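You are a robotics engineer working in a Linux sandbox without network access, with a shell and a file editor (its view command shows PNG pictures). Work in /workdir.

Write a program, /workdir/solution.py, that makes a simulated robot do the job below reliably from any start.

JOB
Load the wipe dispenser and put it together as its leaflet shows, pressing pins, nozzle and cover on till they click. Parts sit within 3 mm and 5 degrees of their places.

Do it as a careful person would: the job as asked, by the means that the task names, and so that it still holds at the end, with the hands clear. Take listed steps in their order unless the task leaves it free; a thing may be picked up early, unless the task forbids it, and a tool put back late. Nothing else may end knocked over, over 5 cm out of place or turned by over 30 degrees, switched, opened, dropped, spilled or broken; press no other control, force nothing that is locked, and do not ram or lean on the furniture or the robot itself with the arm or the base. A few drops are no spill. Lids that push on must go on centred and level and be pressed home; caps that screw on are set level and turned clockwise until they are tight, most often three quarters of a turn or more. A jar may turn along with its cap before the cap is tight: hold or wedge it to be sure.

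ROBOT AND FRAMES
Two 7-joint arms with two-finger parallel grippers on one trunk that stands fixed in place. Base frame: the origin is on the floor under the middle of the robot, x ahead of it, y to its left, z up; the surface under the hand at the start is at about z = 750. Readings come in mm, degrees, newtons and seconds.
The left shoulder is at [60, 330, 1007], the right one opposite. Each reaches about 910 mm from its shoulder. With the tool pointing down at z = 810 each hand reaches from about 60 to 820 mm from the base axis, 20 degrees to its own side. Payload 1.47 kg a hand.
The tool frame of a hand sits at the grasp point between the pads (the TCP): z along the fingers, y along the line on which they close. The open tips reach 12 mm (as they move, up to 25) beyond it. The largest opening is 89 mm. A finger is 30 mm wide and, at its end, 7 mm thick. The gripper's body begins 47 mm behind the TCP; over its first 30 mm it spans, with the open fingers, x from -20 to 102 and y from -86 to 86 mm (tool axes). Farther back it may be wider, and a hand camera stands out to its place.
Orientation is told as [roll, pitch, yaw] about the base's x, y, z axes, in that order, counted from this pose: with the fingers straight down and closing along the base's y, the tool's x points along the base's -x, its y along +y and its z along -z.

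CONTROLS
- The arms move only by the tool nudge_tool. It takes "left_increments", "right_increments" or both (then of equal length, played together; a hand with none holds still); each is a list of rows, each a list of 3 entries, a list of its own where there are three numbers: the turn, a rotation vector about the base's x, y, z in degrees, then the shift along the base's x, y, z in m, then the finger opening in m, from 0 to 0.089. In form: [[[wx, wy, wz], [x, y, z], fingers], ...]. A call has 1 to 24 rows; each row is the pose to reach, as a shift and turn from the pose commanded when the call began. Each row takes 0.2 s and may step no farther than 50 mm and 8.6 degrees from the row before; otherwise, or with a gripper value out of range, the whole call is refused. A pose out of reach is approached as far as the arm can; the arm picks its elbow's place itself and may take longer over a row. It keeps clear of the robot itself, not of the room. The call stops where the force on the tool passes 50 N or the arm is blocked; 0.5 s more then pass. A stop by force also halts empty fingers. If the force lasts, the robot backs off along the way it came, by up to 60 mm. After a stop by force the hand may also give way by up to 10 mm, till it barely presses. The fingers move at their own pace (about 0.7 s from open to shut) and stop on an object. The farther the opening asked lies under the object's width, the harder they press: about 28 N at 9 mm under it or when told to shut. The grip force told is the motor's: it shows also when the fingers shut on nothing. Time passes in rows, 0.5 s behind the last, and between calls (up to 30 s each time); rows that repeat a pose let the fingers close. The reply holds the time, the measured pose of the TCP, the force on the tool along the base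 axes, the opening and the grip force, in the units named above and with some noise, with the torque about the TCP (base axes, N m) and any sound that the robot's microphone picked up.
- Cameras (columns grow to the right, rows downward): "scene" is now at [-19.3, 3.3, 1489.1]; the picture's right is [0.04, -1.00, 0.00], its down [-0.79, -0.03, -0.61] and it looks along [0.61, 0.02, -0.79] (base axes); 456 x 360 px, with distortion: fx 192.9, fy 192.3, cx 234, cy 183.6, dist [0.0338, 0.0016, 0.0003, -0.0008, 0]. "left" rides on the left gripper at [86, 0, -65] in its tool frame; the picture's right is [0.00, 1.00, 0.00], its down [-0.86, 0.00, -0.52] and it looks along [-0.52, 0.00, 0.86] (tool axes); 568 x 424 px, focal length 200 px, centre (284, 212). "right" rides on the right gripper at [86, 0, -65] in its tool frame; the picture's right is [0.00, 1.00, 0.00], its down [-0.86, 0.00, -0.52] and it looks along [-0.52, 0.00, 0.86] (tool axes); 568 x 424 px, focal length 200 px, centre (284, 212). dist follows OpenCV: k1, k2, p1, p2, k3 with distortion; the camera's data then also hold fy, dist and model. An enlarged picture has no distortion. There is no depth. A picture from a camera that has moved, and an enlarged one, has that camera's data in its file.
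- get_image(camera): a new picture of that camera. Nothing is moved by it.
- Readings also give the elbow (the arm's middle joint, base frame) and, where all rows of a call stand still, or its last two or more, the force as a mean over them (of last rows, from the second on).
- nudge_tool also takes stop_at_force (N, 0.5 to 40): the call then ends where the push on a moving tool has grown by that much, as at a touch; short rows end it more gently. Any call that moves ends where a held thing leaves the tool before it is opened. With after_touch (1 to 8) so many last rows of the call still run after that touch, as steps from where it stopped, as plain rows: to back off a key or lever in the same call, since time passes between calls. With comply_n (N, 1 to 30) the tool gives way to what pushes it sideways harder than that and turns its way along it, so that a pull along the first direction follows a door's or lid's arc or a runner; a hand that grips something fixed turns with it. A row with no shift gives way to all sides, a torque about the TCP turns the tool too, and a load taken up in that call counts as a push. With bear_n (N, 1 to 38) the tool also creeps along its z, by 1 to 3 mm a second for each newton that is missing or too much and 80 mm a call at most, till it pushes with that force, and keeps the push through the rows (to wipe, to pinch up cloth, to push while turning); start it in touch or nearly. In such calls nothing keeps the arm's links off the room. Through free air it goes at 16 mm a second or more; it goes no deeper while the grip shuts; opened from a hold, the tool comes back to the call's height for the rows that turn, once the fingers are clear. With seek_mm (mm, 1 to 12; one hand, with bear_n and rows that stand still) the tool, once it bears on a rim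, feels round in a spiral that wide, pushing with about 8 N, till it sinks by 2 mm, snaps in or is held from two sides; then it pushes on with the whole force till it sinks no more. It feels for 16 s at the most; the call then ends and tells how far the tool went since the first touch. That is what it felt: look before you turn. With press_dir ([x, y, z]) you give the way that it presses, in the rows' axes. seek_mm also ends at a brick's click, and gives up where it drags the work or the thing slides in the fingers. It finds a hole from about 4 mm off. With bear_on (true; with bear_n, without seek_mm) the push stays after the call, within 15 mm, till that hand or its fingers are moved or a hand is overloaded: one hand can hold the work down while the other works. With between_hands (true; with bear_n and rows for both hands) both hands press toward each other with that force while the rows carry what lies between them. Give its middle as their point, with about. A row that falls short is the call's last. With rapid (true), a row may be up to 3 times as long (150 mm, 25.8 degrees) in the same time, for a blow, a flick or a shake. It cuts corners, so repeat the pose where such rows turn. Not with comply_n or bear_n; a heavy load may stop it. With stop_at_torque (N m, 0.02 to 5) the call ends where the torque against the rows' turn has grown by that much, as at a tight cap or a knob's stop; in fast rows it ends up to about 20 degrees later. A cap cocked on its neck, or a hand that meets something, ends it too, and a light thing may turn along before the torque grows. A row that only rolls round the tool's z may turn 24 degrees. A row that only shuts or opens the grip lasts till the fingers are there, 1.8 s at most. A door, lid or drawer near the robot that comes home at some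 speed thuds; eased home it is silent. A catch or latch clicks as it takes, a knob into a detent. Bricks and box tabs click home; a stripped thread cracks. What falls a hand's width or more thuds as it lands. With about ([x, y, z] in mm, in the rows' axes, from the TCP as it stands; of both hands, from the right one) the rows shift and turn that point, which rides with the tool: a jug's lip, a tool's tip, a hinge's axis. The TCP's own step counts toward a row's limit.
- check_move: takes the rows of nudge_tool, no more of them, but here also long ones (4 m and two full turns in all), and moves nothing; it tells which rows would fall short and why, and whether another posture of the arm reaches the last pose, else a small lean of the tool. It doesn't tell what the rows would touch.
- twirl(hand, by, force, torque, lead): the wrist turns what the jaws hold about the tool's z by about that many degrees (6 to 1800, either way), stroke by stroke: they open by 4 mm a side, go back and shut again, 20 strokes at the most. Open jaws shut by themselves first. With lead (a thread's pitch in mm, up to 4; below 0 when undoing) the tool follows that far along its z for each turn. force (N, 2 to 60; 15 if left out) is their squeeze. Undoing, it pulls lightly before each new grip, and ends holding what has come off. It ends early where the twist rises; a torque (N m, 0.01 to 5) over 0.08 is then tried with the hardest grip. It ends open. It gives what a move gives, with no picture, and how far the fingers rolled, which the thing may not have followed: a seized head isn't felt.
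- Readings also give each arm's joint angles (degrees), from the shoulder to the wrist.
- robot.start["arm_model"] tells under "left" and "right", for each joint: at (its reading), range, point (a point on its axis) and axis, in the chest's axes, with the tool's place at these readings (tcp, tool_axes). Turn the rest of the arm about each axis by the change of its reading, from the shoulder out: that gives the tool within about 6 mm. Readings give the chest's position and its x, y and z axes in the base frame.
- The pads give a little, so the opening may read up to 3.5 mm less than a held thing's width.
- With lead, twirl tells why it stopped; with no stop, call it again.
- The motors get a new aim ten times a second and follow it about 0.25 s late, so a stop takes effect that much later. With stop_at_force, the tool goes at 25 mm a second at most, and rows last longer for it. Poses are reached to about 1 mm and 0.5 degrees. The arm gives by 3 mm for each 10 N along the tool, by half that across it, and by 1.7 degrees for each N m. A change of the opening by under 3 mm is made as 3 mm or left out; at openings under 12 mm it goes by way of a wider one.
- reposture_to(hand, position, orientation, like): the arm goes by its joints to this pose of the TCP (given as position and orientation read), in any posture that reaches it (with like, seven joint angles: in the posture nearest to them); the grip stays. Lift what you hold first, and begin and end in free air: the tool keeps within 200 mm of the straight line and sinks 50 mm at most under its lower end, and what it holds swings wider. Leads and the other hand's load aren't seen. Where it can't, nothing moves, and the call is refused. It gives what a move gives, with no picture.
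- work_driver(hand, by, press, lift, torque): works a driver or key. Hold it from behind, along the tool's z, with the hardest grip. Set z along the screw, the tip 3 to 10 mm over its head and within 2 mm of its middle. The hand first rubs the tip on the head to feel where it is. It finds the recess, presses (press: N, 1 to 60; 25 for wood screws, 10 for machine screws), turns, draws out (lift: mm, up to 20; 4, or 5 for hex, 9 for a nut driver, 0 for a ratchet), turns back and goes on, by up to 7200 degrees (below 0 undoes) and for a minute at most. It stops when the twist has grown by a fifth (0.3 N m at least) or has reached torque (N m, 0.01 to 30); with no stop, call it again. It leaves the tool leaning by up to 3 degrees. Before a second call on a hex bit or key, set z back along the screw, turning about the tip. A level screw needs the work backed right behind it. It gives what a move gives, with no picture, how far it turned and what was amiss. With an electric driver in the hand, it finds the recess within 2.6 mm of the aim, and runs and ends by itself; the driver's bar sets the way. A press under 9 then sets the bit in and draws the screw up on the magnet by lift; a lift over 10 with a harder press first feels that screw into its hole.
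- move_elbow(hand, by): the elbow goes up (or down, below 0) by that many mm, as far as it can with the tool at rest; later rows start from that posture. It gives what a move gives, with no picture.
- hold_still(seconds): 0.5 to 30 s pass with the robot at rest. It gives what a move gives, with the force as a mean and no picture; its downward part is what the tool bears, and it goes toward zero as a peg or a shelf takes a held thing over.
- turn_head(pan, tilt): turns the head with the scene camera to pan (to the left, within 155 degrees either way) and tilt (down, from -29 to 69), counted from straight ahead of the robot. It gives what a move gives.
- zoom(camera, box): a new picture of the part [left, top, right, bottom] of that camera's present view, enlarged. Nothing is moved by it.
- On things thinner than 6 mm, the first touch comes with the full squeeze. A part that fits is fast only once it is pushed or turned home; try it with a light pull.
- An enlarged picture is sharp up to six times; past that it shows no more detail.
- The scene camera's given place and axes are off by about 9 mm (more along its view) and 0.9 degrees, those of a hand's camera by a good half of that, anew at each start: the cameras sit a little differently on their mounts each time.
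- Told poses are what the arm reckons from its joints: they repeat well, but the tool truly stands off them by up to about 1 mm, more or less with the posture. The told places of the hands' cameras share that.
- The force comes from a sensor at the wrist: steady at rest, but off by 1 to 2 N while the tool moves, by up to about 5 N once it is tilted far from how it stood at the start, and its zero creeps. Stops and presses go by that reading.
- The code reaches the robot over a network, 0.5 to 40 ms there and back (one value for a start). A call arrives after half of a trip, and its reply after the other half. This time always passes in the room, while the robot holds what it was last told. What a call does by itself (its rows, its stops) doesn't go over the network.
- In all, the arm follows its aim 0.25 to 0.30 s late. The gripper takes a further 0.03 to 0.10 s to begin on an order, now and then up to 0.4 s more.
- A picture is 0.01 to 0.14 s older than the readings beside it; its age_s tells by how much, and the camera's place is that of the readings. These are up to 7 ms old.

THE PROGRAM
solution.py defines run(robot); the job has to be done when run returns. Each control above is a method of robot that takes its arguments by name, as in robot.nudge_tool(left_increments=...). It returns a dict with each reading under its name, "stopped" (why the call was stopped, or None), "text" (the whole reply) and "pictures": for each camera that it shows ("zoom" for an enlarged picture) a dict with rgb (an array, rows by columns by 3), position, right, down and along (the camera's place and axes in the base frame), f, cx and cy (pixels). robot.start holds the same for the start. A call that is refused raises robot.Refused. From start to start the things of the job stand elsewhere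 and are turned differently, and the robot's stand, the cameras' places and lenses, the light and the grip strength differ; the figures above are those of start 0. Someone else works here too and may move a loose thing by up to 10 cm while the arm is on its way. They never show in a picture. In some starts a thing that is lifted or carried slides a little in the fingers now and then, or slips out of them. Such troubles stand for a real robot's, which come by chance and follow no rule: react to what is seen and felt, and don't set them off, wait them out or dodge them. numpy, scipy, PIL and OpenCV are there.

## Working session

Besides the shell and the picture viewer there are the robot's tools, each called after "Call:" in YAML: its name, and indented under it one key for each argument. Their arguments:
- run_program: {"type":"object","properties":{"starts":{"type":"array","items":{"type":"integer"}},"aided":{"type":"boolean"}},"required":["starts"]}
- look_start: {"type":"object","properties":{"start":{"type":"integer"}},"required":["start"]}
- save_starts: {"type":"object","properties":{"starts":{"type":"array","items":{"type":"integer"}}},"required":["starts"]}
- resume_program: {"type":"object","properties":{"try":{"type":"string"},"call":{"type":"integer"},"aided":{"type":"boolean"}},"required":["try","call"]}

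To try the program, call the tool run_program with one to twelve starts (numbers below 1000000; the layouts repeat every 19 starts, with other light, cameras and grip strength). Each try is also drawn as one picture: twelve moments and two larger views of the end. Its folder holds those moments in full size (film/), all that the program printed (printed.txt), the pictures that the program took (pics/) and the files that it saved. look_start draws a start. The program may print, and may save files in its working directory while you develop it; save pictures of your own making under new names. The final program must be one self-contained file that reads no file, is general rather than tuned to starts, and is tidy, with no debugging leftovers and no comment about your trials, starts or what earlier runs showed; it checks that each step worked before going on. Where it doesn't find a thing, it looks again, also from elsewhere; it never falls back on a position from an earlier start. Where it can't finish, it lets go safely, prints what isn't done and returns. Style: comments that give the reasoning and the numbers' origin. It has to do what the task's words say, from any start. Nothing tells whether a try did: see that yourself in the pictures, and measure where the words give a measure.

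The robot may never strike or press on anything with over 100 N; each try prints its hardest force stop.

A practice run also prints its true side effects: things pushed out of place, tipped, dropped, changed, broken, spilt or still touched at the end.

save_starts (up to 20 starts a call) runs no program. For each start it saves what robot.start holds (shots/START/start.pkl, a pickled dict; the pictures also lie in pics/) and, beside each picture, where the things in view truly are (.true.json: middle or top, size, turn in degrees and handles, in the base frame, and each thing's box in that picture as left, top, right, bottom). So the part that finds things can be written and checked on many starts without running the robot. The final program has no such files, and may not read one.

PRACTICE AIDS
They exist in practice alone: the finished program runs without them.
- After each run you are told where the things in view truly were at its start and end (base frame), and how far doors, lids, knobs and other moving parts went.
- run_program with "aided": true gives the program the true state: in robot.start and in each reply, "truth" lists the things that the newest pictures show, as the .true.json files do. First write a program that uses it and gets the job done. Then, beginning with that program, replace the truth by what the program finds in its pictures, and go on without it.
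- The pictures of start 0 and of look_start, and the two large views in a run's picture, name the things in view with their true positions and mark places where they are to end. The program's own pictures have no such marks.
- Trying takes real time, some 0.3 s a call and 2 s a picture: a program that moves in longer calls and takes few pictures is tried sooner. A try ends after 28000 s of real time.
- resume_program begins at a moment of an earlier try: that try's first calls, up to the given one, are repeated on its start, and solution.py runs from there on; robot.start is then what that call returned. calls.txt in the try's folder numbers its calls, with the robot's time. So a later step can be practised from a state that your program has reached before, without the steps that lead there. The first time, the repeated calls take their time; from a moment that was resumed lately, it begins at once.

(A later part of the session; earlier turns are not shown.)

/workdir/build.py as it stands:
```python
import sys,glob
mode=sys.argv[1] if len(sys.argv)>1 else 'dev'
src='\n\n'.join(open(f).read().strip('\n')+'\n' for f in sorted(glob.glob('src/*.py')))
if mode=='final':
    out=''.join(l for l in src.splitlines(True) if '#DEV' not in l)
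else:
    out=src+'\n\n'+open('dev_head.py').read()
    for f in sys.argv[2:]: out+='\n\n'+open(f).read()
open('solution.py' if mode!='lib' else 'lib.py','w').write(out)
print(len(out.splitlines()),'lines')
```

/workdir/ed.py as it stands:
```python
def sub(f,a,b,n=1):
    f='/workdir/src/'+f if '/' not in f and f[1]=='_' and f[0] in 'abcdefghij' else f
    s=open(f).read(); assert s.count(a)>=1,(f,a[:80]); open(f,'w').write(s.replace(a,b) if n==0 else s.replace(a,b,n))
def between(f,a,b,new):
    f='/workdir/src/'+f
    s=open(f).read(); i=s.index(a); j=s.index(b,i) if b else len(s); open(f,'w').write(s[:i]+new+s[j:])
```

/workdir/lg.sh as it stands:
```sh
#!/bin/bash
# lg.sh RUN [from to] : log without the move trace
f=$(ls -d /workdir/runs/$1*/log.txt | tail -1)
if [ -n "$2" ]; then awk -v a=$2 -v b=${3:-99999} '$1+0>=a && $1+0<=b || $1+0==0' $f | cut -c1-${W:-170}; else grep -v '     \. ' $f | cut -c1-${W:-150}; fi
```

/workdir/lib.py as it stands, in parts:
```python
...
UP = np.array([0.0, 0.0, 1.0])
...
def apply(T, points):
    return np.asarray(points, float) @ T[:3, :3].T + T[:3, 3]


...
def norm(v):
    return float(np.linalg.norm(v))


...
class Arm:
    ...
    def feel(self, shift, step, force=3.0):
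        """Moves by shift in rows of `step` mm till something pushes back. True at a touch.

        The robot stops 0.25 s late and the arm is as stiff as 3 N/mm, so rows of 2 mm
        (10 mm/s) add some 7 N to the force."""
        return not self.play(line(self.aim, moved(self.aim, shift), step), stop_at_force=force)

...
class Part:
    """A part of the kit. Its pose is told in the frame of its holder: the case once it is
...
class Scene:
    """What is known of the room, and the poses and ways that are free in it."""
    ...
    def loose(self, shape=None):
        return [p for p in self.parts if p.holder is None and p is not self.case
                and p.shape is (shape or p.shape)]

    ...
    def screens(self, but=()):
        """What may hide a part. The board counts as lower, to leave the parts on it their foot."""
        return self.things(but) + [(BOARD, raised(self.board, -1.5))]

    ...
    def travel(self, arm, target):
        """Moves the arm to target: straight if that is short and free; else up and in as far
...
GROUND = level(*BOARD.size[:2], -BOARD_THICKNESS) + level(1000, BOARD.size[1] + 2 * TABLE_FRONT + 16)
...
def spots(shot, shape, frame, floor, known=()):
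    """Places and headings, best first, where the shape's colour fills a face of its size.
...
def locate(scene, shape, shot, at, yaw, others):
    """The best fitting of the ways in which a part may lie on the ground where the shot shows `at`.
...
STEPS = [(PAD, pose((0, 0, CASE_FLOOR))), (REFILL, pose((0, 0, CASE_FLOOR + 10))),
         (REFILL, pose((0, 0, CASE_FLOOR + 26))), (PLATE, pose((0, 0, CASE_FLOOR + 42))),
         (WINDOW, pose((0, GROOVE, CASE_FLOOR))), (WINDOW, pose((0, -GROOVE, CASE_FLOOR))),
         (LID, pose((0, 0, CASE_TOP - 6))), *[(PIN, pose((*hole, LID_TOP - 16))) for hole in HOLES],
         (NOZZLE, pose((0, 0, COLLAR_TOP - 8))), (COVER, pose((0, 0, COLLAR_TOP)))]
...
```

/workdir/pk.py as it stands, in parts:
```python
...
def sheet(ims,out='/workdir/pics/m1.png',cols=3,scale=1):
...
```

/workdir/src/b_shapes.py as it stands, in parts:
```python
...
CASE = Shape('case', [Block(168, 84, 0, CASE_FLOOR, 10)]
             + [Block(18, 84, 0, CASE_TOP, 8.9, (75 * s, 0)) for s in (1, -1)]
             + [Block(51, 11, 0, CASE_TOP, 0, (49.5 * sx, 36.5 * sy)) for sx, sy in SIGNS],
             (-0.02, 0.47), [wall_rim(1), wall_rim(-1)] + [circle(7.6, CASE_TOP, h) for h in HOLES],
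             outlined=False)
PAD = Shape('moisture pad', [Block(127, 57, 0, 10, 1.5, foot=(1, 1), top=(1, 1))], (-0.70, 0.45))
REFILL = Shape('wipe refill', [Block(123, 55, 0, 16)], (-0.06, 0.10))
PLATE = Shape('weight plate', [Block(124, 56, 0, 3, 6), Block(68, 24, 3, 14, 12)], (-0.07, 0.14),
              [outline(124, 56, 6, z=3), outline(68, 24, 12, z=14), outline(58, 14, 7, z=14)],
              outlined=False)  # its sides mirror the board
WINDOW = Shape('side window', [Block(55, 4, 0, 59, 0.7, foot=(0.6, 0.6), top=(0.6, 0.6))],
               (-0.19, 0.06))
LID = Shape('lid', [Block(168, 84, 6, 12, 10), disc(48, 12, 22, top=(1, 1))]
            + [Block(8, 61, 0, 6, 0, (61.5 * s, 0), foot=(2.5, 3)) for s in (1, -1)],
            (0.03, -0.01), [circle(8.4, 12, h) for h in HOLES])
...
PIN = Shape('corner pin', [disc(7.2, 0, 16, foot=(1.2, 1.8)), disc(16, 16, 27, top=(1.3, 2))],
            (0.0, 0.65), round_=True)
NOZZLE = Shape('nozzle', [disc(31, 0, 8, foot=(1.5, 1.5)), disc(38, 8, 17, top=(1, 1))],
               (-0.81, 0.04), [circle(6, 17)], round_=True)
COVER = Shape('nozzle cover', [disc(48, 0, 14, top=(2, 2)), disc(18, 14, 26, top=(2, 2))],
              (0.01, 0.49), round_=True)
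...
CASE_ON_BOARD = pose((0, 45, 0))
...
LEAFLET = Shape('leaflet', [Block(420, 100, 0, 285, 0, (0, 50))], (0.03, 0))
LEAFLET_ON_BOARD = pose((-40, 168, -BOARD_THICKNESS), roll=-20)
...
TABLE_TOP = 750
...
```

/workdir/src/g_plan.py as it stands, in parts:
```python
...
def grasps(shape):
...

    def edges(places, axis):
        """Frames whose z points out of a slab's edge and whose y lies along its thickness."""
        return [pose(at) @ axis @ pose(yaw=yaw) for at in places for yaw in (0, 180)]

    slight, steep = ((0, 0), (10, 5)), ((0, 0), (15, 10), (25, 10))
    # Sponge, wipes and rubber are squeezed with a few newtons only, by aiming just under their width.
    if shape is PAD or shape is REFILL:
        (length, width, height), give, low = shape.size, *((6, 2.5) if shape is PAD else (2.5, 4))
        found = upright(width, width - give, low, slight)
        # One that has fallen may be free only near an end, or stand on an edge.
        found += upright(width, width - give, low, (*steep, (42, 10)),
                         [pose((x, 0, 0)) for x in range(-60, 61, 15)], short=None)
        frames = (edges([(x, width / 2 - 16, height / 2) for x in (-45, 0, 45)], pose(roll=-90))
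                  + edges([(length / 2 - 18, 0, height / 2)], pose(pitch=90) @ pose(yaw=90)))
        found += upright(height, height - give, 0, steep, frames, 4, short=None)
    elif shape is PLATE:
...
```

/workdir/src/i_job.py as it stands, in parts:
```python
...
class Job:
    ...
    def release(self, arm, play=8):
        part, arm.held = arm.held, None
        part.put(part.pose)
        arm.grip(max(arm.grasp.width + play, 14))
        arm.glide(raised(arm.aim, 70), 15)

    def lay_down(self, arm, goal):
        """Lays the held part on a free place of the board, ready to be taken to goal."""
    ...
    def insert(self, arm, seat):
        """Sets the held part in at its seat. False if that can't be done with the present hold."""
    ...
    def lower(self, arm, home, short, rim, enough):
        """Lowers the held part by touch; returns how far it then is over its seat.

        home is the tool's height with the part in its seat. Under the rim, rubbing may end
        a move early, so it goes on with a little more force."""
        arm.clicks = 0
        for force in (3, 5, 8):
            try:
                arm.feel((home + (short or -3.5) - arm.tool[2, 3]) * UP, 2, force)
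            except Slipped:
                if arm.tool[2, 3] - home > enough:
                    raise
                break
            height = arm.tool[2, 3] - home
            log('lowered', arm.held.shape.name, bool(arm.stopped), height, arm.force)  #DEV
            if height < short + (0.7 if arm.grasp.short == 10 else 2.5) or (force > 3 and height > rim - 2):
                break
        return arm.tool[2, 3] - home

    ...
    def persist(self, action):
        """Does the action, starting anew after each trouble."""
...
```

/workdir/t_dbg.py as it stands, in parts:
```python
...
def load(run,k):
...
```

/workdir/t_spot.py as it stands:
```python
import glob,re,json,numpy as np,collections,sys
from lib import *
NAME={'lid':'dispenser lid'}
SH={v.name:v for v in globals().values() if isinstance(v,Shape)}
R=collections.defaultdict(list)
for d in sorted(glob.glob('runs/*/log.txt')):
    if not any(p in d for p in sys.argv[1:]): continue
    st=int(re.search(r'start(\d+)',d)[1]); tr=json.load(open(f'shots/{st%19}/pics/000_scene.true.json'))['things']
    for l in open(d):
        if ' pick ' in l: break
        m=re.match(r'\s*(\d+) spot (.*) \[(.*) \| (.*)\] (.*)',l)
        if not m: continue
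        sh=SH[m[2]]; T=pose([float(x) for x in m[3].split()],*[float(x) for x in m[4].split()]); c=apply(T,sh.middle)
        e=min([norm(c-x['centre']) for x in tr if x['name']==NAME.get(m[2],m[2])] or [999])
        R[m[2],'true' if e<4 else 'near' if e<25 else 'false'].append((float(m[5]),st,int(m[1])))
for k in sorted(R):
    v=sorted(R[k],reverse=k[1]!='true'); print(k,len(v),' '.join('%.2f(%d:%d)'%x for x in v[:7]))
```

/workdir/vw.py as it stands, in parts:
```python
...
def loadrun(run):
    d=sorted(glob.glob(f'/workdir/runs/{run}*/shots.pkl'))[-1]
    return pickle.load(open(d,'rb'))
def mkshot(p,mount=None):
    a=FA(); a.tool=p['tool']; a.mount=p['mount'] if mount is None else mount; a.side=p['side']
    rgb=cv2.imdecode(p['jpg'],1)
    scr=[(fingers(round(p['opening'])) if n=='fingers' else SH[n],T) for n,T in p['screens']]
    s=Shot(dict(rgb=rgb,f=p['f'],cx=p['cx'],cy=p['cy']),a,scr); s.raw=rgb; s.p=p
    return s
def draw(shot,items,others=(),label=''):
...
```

```bash
cd /workdir && cat > /tmp/e1.py <<'EOF'
import sys; sys.path.insert(0,'/workdir')
from ed import *
sub('g_plan.py',"else (2.5, 4))","else (2, 4))")
sub('i_job.py',"            if height < short + (0.7 if arm.grasp.short == 10 else 2.5) or (force > 3 and height > rim - 2):",
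"            if height < short + near or (force > 3 and height > rim - 2):")
sub('i_job.py',"        arm.clicks = 0\n        for force in (3, 5, 8):",
"        arm.clicks = 0\n        near = 0.7 if arm.held.shape is PIN else 2.5  # a pin has to stick in its hole, or it flips out\n        for force in (3, 5, 8):")
s=open('/workdir/src/i_job.py').read()
s+='''
    def let_go(self):
        """Puts down what a hand still holds: on a free place or, failing that, right below."""
        arm = self.carrier
        if arm is None:
            return
        try:
            self.lay_down(arm, self.scene.case.pose @ self.todo[0][1])
        except Retry:
            if arm.held:
                arm.feel((TABLE_TOP - arm.aim[2, 3]) * UP, 3)
                self.release(arm)

    def withdraw(self):
        self.let_go()
        if self.scene.active:
            self.scene.travel(self.scene.active, self.scene.active.rest)


def run(robot):
    job = Job(robot)
    try:
        job.persist(job.eyes.prepare)
        job.persist(job.secure)
        while job.todo:
            job.persist(job.step)
        print('The dispenser is loaded and put together.')
    except Retry as trouble:
        print(f'Stopped: {trouble}. Not done:', ', '.join(shape.name for shape, _ in job.todo))
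    try:
        job.persist(job.withdraw)
    except Retry as trouble:
        print(f'The hands are not parked: {trouble}.')
'''
open('/workdir/src/i_job.py','w').write(s)
EOF
python3 /tmp/e1.py; python3 build.py lib; cat t_det.py | head -60; ls runs | tail -20
```

```text
2053 lines
from vw import *
import json,time
NAME={'dispenser lid':LID,'weight plate':PLATE,'wipe refill':REFILL,'moisture pad':PAD,'nozzle cover':COVER,'nozzle':NOZZLE,'corner pin':PIN}
ims=[]
for r in sys.argv[1:]:
    D=loadrun(r)['shots']; st=int(r.split('start')[1])%19
    tr=json.load(open(f'shots/{st}/pics/000_scene.true.json'))['things']
    b=[x for x in tr if 'board' in x['name']][0]['centre']
    for p in D:
        if not any(m[0]=='board' for m in p['marks']): continue
        sc=Scene([]); sc.board=pose((b[0],b[1],762),yaw=-90); sc.parts=[Part(CASE,sc.board@CASE_ON_BOARD)]
        s=mkshot(p); t0=time.time(); out=[]; nf=0
        for sh in (LID,REFILL,PAD,PLATE,COVER,NOZZLE,PIN):
            for at,yaw in spots(s,sh,sc.board,[(x.shape,x.pose) for x in sc.parts],40):
                if any(norm(x.middle-at)<12 for x in sc.parts): continue
                T,q=locate(sc,sh,s,at,yaw,sc.things())
                c=apply(T,sh.middle); cand=[x for x in tr if NAME.get(x['name']) is sh]
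                x=min(cand,key=lambda x:norm(np.array(x['centre'])-c)); e=c-x['centre']
                if norm(e)>25 and q<0.5: nf+=1; continue
                out.append(f"{sh.name.split()[-1][:3]} {q:.2f}"+((f" e{norm(e[:2]):.0f}/{e[2]:.0f}" if norm(e)>2.5 else '')+(f" T{angle(T[:3,2],UP):.0f}/{x['tilt']}" if abs(angle(T[:3,2],UP)-x['tilt'])>2 or x['tilt'] not in(0,90) else '') if norm(e)<25 else ' FALSE'))
                if q>0.6: sc.parts.append(Part(sh,T))
        print(st,p['side'][0],'%.1fs f%d'%(time.time()-t0,nf),'|'.join(out))
        ims.append(draw(s,[(x.shape,x.pose) for x in sc.parts]))
sheet(ims[:12],cols=4,scale=0.8)
021_start20
021_start21
021_start22
021_start25
021_start28
022_start8
023_start9
024_start38
024_start39
024_start40
024_start41
024_start42
024_start43
024_start44
024_start45
024_start46
024_start47
024_start48
024_start49
025_start38
```

```bash
cd /workdir && cat > t_det.py <<'EOF'
from vw import *
import json,time,collections
NAME={'dispenser lid':LID,'weight plate':PLATE,'wipe refill':REFILL,'moisture pad':PAD,'nozzle cover':COVER,'nozzle':NOZZLE,'corner pin':PIN,'side window':WINDOW}
for r in sys.argv[1:]:
    D=loadrun(r)['shots']; st=int(r.split('start')[1])%19
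    tr=json.load(open(f'shots/{st}/pics/000_scene.true.json'))['things']
    s0=pickle.load(open(sorted(glob.glob(f'runs/{r}*/state-1.pkl'))[-1],'rb'))
    wide=[p for p in D if p['call']>s0['ncall'] and p['f']<330][:2]
    sc=Scene([]); sc.board=s0['board']; sc.parts=[Part(CASE,sc.board@CASE_ON_BOARD)]; sc.case=sc.parts[0]
    for p in wide:
        s=mkshot(p); t0=time.time(); out=[]; nf=[]
        for sh in (PLATE,LID,PAD,REFILL,WINDOW,COVER,NOZZLE,PIN):
            known=[(x.shape,x.pose) for x in sc.parts]+[(LEAFLET, sc.board @ LEAFLET_ON_BOARD)]
            for at,yaw in spots(s,sh,sc.board,GROUND,known):
                if len(sc.loose(sh))>=[x for x,_ in STEPS].count(sh): break
                T,q=locate(sc,sh,s,at,yaw,sc.screens())
                c=apply(T,sh.middle); cand=[x for x in tr if NAME.get(x['name']) is sh]
                x=min(cand,key=lambda x:norm(np.array(x['centre'])-c)); e=c-x['centre']
                if norm(e)>25:
                    if q>0.55: out.append(f'{sh.name.split()[-1][:3]} FALSE {q:.2f}')
                    continue
                out.append(f"{sh.name.split()[-1][:3]} {q:.2f}"+((f" e{norm(e[:2]):.0f}/{e[2]:.0f}" if norm(e)>3 else '')))
                if q>0.6: sc.parts.append(Part(sh,T))
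        print(st,p['side'][0],'%.1fs'%(time.time()-t0),'|'.join(out),flush=True)
EOF
export OMP_NUM_THREADS=1; (python3 t_det.py 024_start3{8,9} 024_start4{0,1,2,3} > /tmp/a.txt 2>&1 &  python3 t_det.py 024_start4{4,5,6,7,8,9} > /tmp/b.txt 2>&1; wait); cat /tmp/a.txt /tmp/b.txt
```

```text
0 r 5.4s lid 0.95|win FALSE 0.66|cov 0.61|noz 0.93|pin 0.98|pin 0.94|pin 0.99|pin 1.00
0 l 6.9s pla 0.97|pad 0.68|ref 1.00|ref 1.00|win FALSE 0.69|win FALSE 0.67|win 0.70 e7/-6
1 r 5.3s pla 0.98|lid 0.94|cov 0.89|noz 0.84|pin 1.00|pin 0.98|pin 0.95|pin 0.33 e11/0
1 l 5.3s pad 0.69|ref 0.99|ref 0.77|win FALSE 0.64|win FALSE 0.68|pin 0.95
2 r 4.6s pla 1.00|lid 0.93|cov 0.86|pin 1.00|pin 0.99|pin 0.94 e16/-0|pin 0.85
2 l 5.5s pad 0.72|ref 1.00|ref 1.00|win FALSE 0.65|noz 0.85
3 r 4.1s pla 0.98|lid 0.95|cov 0.85|noz 0.66|pin 0.94|pin 0.94 e6/-12|pin 0.99|pin 0.90
3 l 3.2s pad 0.79 e5/-0|ref 1.00|ref 0.86 e5/0|win FALSE 0.69
4 r 4.1s pla 0.98|lid 0.95|cov 0.87|noz 0.70|pin 0.98|pin 0.99|pin 0.99|pin 0.99
4 l 4.6s pad 0.74|ref 1.00|ref 1.00|win FALSE 0.64|win FALSE 0.66
5 r 4.4s lid 0.93|cov 0.70|noz 0.79|pin 1.00|pin 0.90|pin 0.99|pin 0.96
5 l 5.5s pla 0.90|pad 0.71|ref 1.00|ref 0.79|win FALSE 0.64
6 r 4.8s pla 0.98|lid 0.96|cov 0.91|noz 0.90|pin 1.00|pin 1.00|pin 0.89|pin 0.23 e11/-0|pin 0.19 e13/-0
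6 l 5.2s pad 0.67|ref 1.00|ref 1.00|win FALSE 0.68|pin 0.87
7 r 4.6s pla 0.98|lid 0.94|cov 0.87|noz 0.83|pin 0.81|pin 0.99|pin 0.99|pin 0.97
7 l 4.6s pad 0.74|ref 1.00|ref 0.99|win FALSE 0.64|win FALSE 0.58
8 r 5.5s lid 0.95|win FALSE 0.73|cov 0.87|noz 0.87|pin 0.94|pin 0.91|pin 1.00|pin 0.93
8 l 7.9s pad 0.72|ref 1.00|ref 0.99|win FALSE 0.66|win FALSE 0.64
9 r 4.8s pla 0.98|lid 0.95|cov 0.94|noz 0.86|pin 0.86|pin 1.00|pin 1.00|pin 0.83
9 l 4.5s pad 0.78|ref 1.00|ref 0.89|win FALSE 0.63
10 r 4.4s pla 0.97|lid 0.94 e4/1|cov 0.90|pin 0.84|pin 0.99|pin 0.99|pin 0.99
10 l 2.4s pad 0.69|ref 0.82|ref 1.00|noz 0.87
11 r 4.6s pla 0.91|lid 0.93|cov 0.93|noz 0.96|pin 0.98|pin 1.00|pin 0.97|pin 0.97
11 l 4.6s pad 0.68|ref 1.00|ref 0.99|win FALSE 0.74|win FALSE 0.57
```

```bash
cd /workdir && cat > /tmp/d5.py <<'EOF'
import sys; sys.path.insert(0,'/workdir')
from vw import *
ims=[]
for r in sys.argv[1:]:
    D=loadrun(r)['shots']; st=int(r.split('start')[1])%19
    s0=pickle.load(open(sorted(glob.glob(f'runs/{r}*/state-1.pkl'))[-1],'rb'))
    wide=[p for p in D if p['call']>s0['ncall'] and p['f']<330][:2]
    sc=Scene([]); sc.board=s0['board']; sc.parts=[Part(CASE,sc.board@CASE_ON_BOARD)]; sc.case=sc.parts[0]
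    for p in wide:
        s=mkshot(p); items=[]
        for sh in (PLATE,LID,PAD,REFILL,WINDOW):
            known=[(x.shape,x.pose) for x in sc.parts]+[(LEAFLET, sc.board @ LEAFLET_ON_BOARD)]
            for at,yaw in spots(s,sh,sc.board,GROUND,known):
                if len(sc.loose(sh))>=[x for x,_ in STEPS].count(sh): break
                T,q=locate(sc,sh,s,at,yaw,sc.screens())
                if q>0.6 and sh is not WINDOW: sc.parts.append(Part(sh,T))
                if q>0.55 or sh is PLATE: items.append((sh,T))
        ims.append(draw(s,items))
sheet(ims,cols=2,scale=1.3)
EOF
OMP_NUM_THREADS=1 python3 /tmp/d5.py 024_start46 024_start49
```

```text
(no output)
```

View /workdir/pics/m1.png

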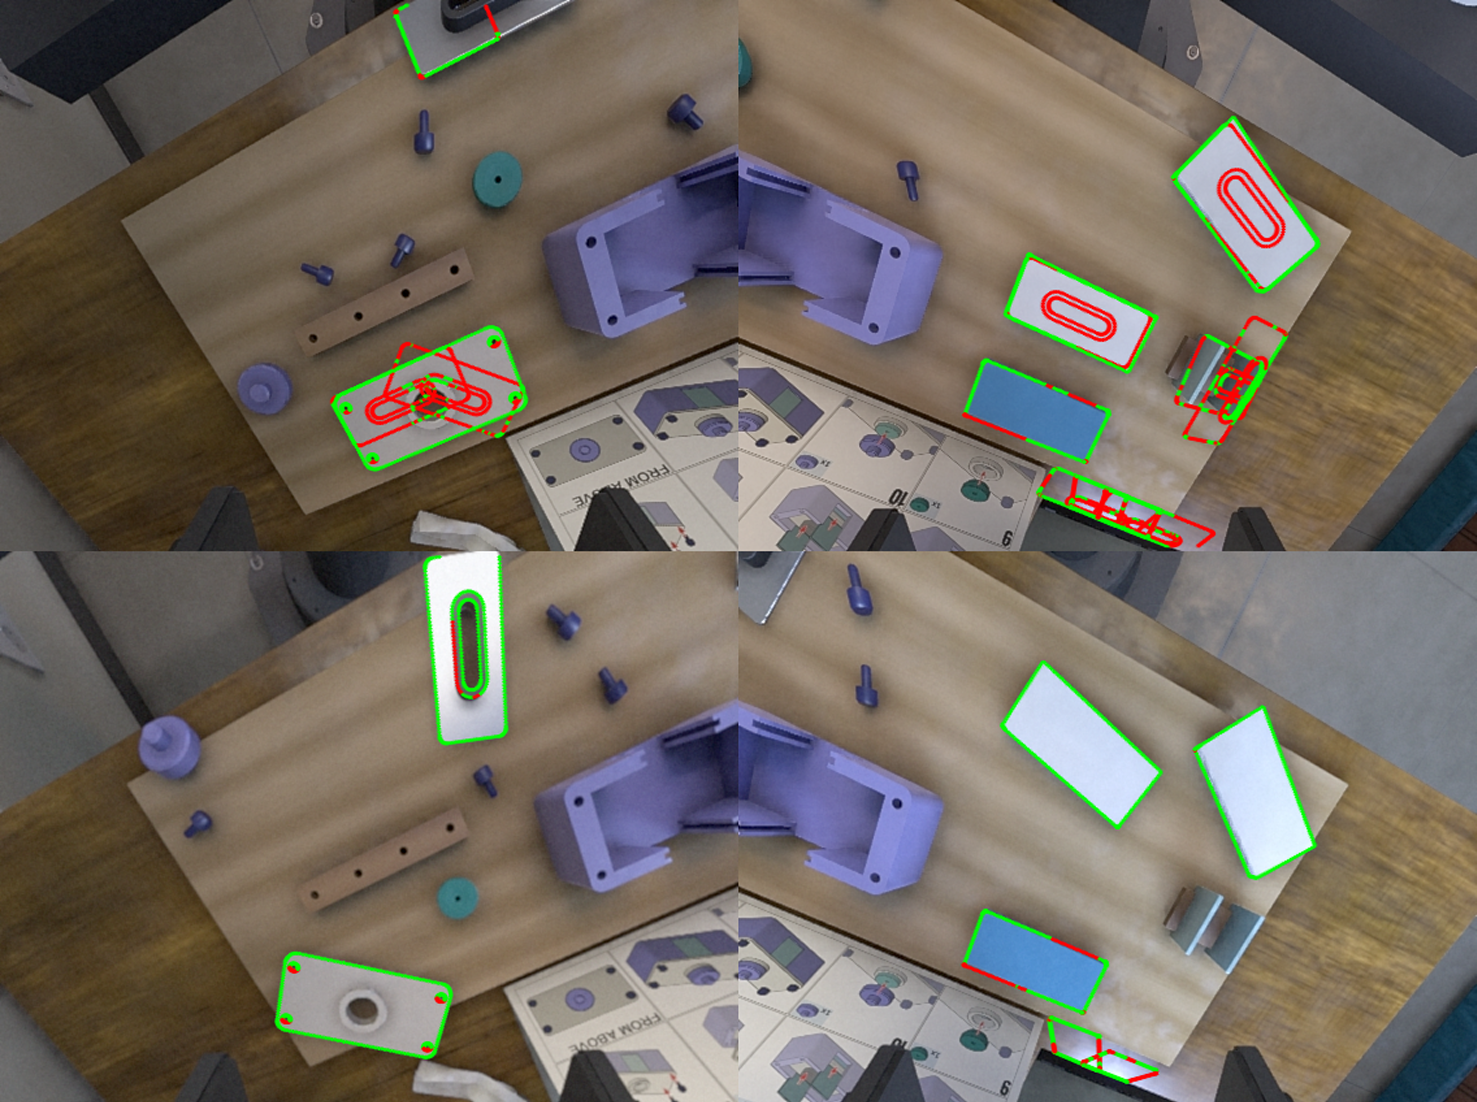

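```bash
cd /workdir && OMP_NUM_THREADS=1 python3 t_spot.py 024_ | cut -c1-170; for r in 38 39 44 46; do ./lg.sh 024_start$r | grep -A4 -m1 'pick moisture' | cut -c1-110; done
```

```text
('corner pin', 'false') 3 0.53(46:52) 0.34(44:51) 0.33(45:51)
('corner pin', 'near') 4 0.94(41:52) 0.91(40:51) 0.35(39:51) 0.21(44:51)
('corner pin', 'true') 47 0.19(44:51) 0.75(40:52) 0.86(44:51) 0.89(47:51) 0.90(41:52) 0.90(43:45) 0.91(46:51)
('lid', 'true') 12 0.93(40:49) 0.93(43:43) 0.93(49:49) 0.94(39:49) 0.94(45:49) 0.94(48:49) 0.95(38:49)
('moisture pad', 'near') 1 1.00(41:59)
('moisture pad', 'true') 11 0.99(48:56) 1.00(38:57) 1.00(39:58) 1.00(40:58) 1.00(42:58) 1.00(43:51) 1.00(44:58)
('nozzle', 'near') 1 0.97(38:50)
('nozzle', 'true') 11 0.86(48:58) 0.87(47:50) 0.87(49:51) 0.88(40:59) 0.91(45:50) 0.93(44:50) 0.95(42:52)
('nozzle cover', 'near') 2 1.00(48:49) 1.00(45:49)
('nozzle cover', 'true') 10 0.90(44:49) 0.93(49:50) 0.94(47:49) 0.97(43:44) 1.00(38:50) 1.00(39:50) 1.00(40:51)
('side window', 'false') 3 0.81(46:53) 0.73(49:53) 0.61(38:51)
('weight plate', 'false') 22 0.51(40:84) 0.49(46:92) 0.40(46:88) 0.37(40:96) 0.37(40:89) 0.37(40:61) 0.37(40:60)
('weight plate', 'near') 1 0.33(45:51)
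('weight plate', 'true') 10 0.65(49:52) 0.72(38:58) 0.72(41:53) 0.73(39:52) 0.75(45:52) 0.79(43:53) 0.87(44:52)
('wipe refill', 'false') 5 0.68(40:50) 0.66(41:61) 0.56(42:50) 0.53(49:50) 0.47(41:50)
('wipe refill', 'near') 1 0.27(41:60)
('wipe refill', 'true') 22 0.87(39:59) 0.89(43:52) 0.94(48:57) 0.99(39:58) 0.99(45:58) 0.99(46:59) 0.99(47:57)
  60 pick moisture pad left [659.9 226.4 795.8 | 0.1 -10.0 90.1] 57 65 0
  63 far [659.9 225.5 769.0 | -0.1 0.0 -89.8] 1.0
  65 near [659.9 225.6 769.0 | -0.1 0.1 -89.8] 1.0
  68 gripped 52.8 7.2 [-0.12  0.39 -0.78]
  73 in hand [ 0.16  0.15 -0.41] [-0.04  0.1  -0.17] 1.0
  61 pick moisture pad left [660.6 174.3 793.7 | -0.2 -0.0 -89.7] 57 73 0
  64 far [660.2 174.0 768.7 | -0.2 0.1 -89.9] 1.0
  66 near [660.6 174.0 769.1 | -0.1 0.2 -89.8] 0.73
  69 gripped 52.8 7.0 [-0.04  0.05 -0.24]
  74 in hand [-0.35  0.79  0.12] [-0.2  -0.09 -0.26] 1.0
  61 pick moisture pad left [660.1 174.3 793.3 | 0.1 0.0 89.6] 57 73 0
  64 far [660.4 174.9 768.9 | -0.2 0.0 -90.3] 1.0
  66 near [660.5 175.0 769.0 | -0.1 0.1 -90.3] 1.0
  69 gripped 52.8 6.5 [-0.38  0.09 -0.36]
  74 in hand [ 0.2  -0.48 -0.35] [-0.27  0.12  0.3 ] 1.0
  98 pick moisture pad left [560.0 174.6 793.7 | 0.2 0.0 89.7] 57 73 0
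 100 far [560.0 175.1 769.4 | -0.1 0.1 -90.2] 1.0
 102 near [560.1 175.2 769.2 | -0.1 0.1 -90.2] 1.0
 105 gripped 53.0 5.5 [-0.35  0.04 -0.71]
 110 in hand [ 0.15 -0.25 -0.5 ] [-0.57  0.22  0.15] 1.0
```

```bash
cd /workdir && python3 build.py dev x_run.py
```

```text
2094 lines
```

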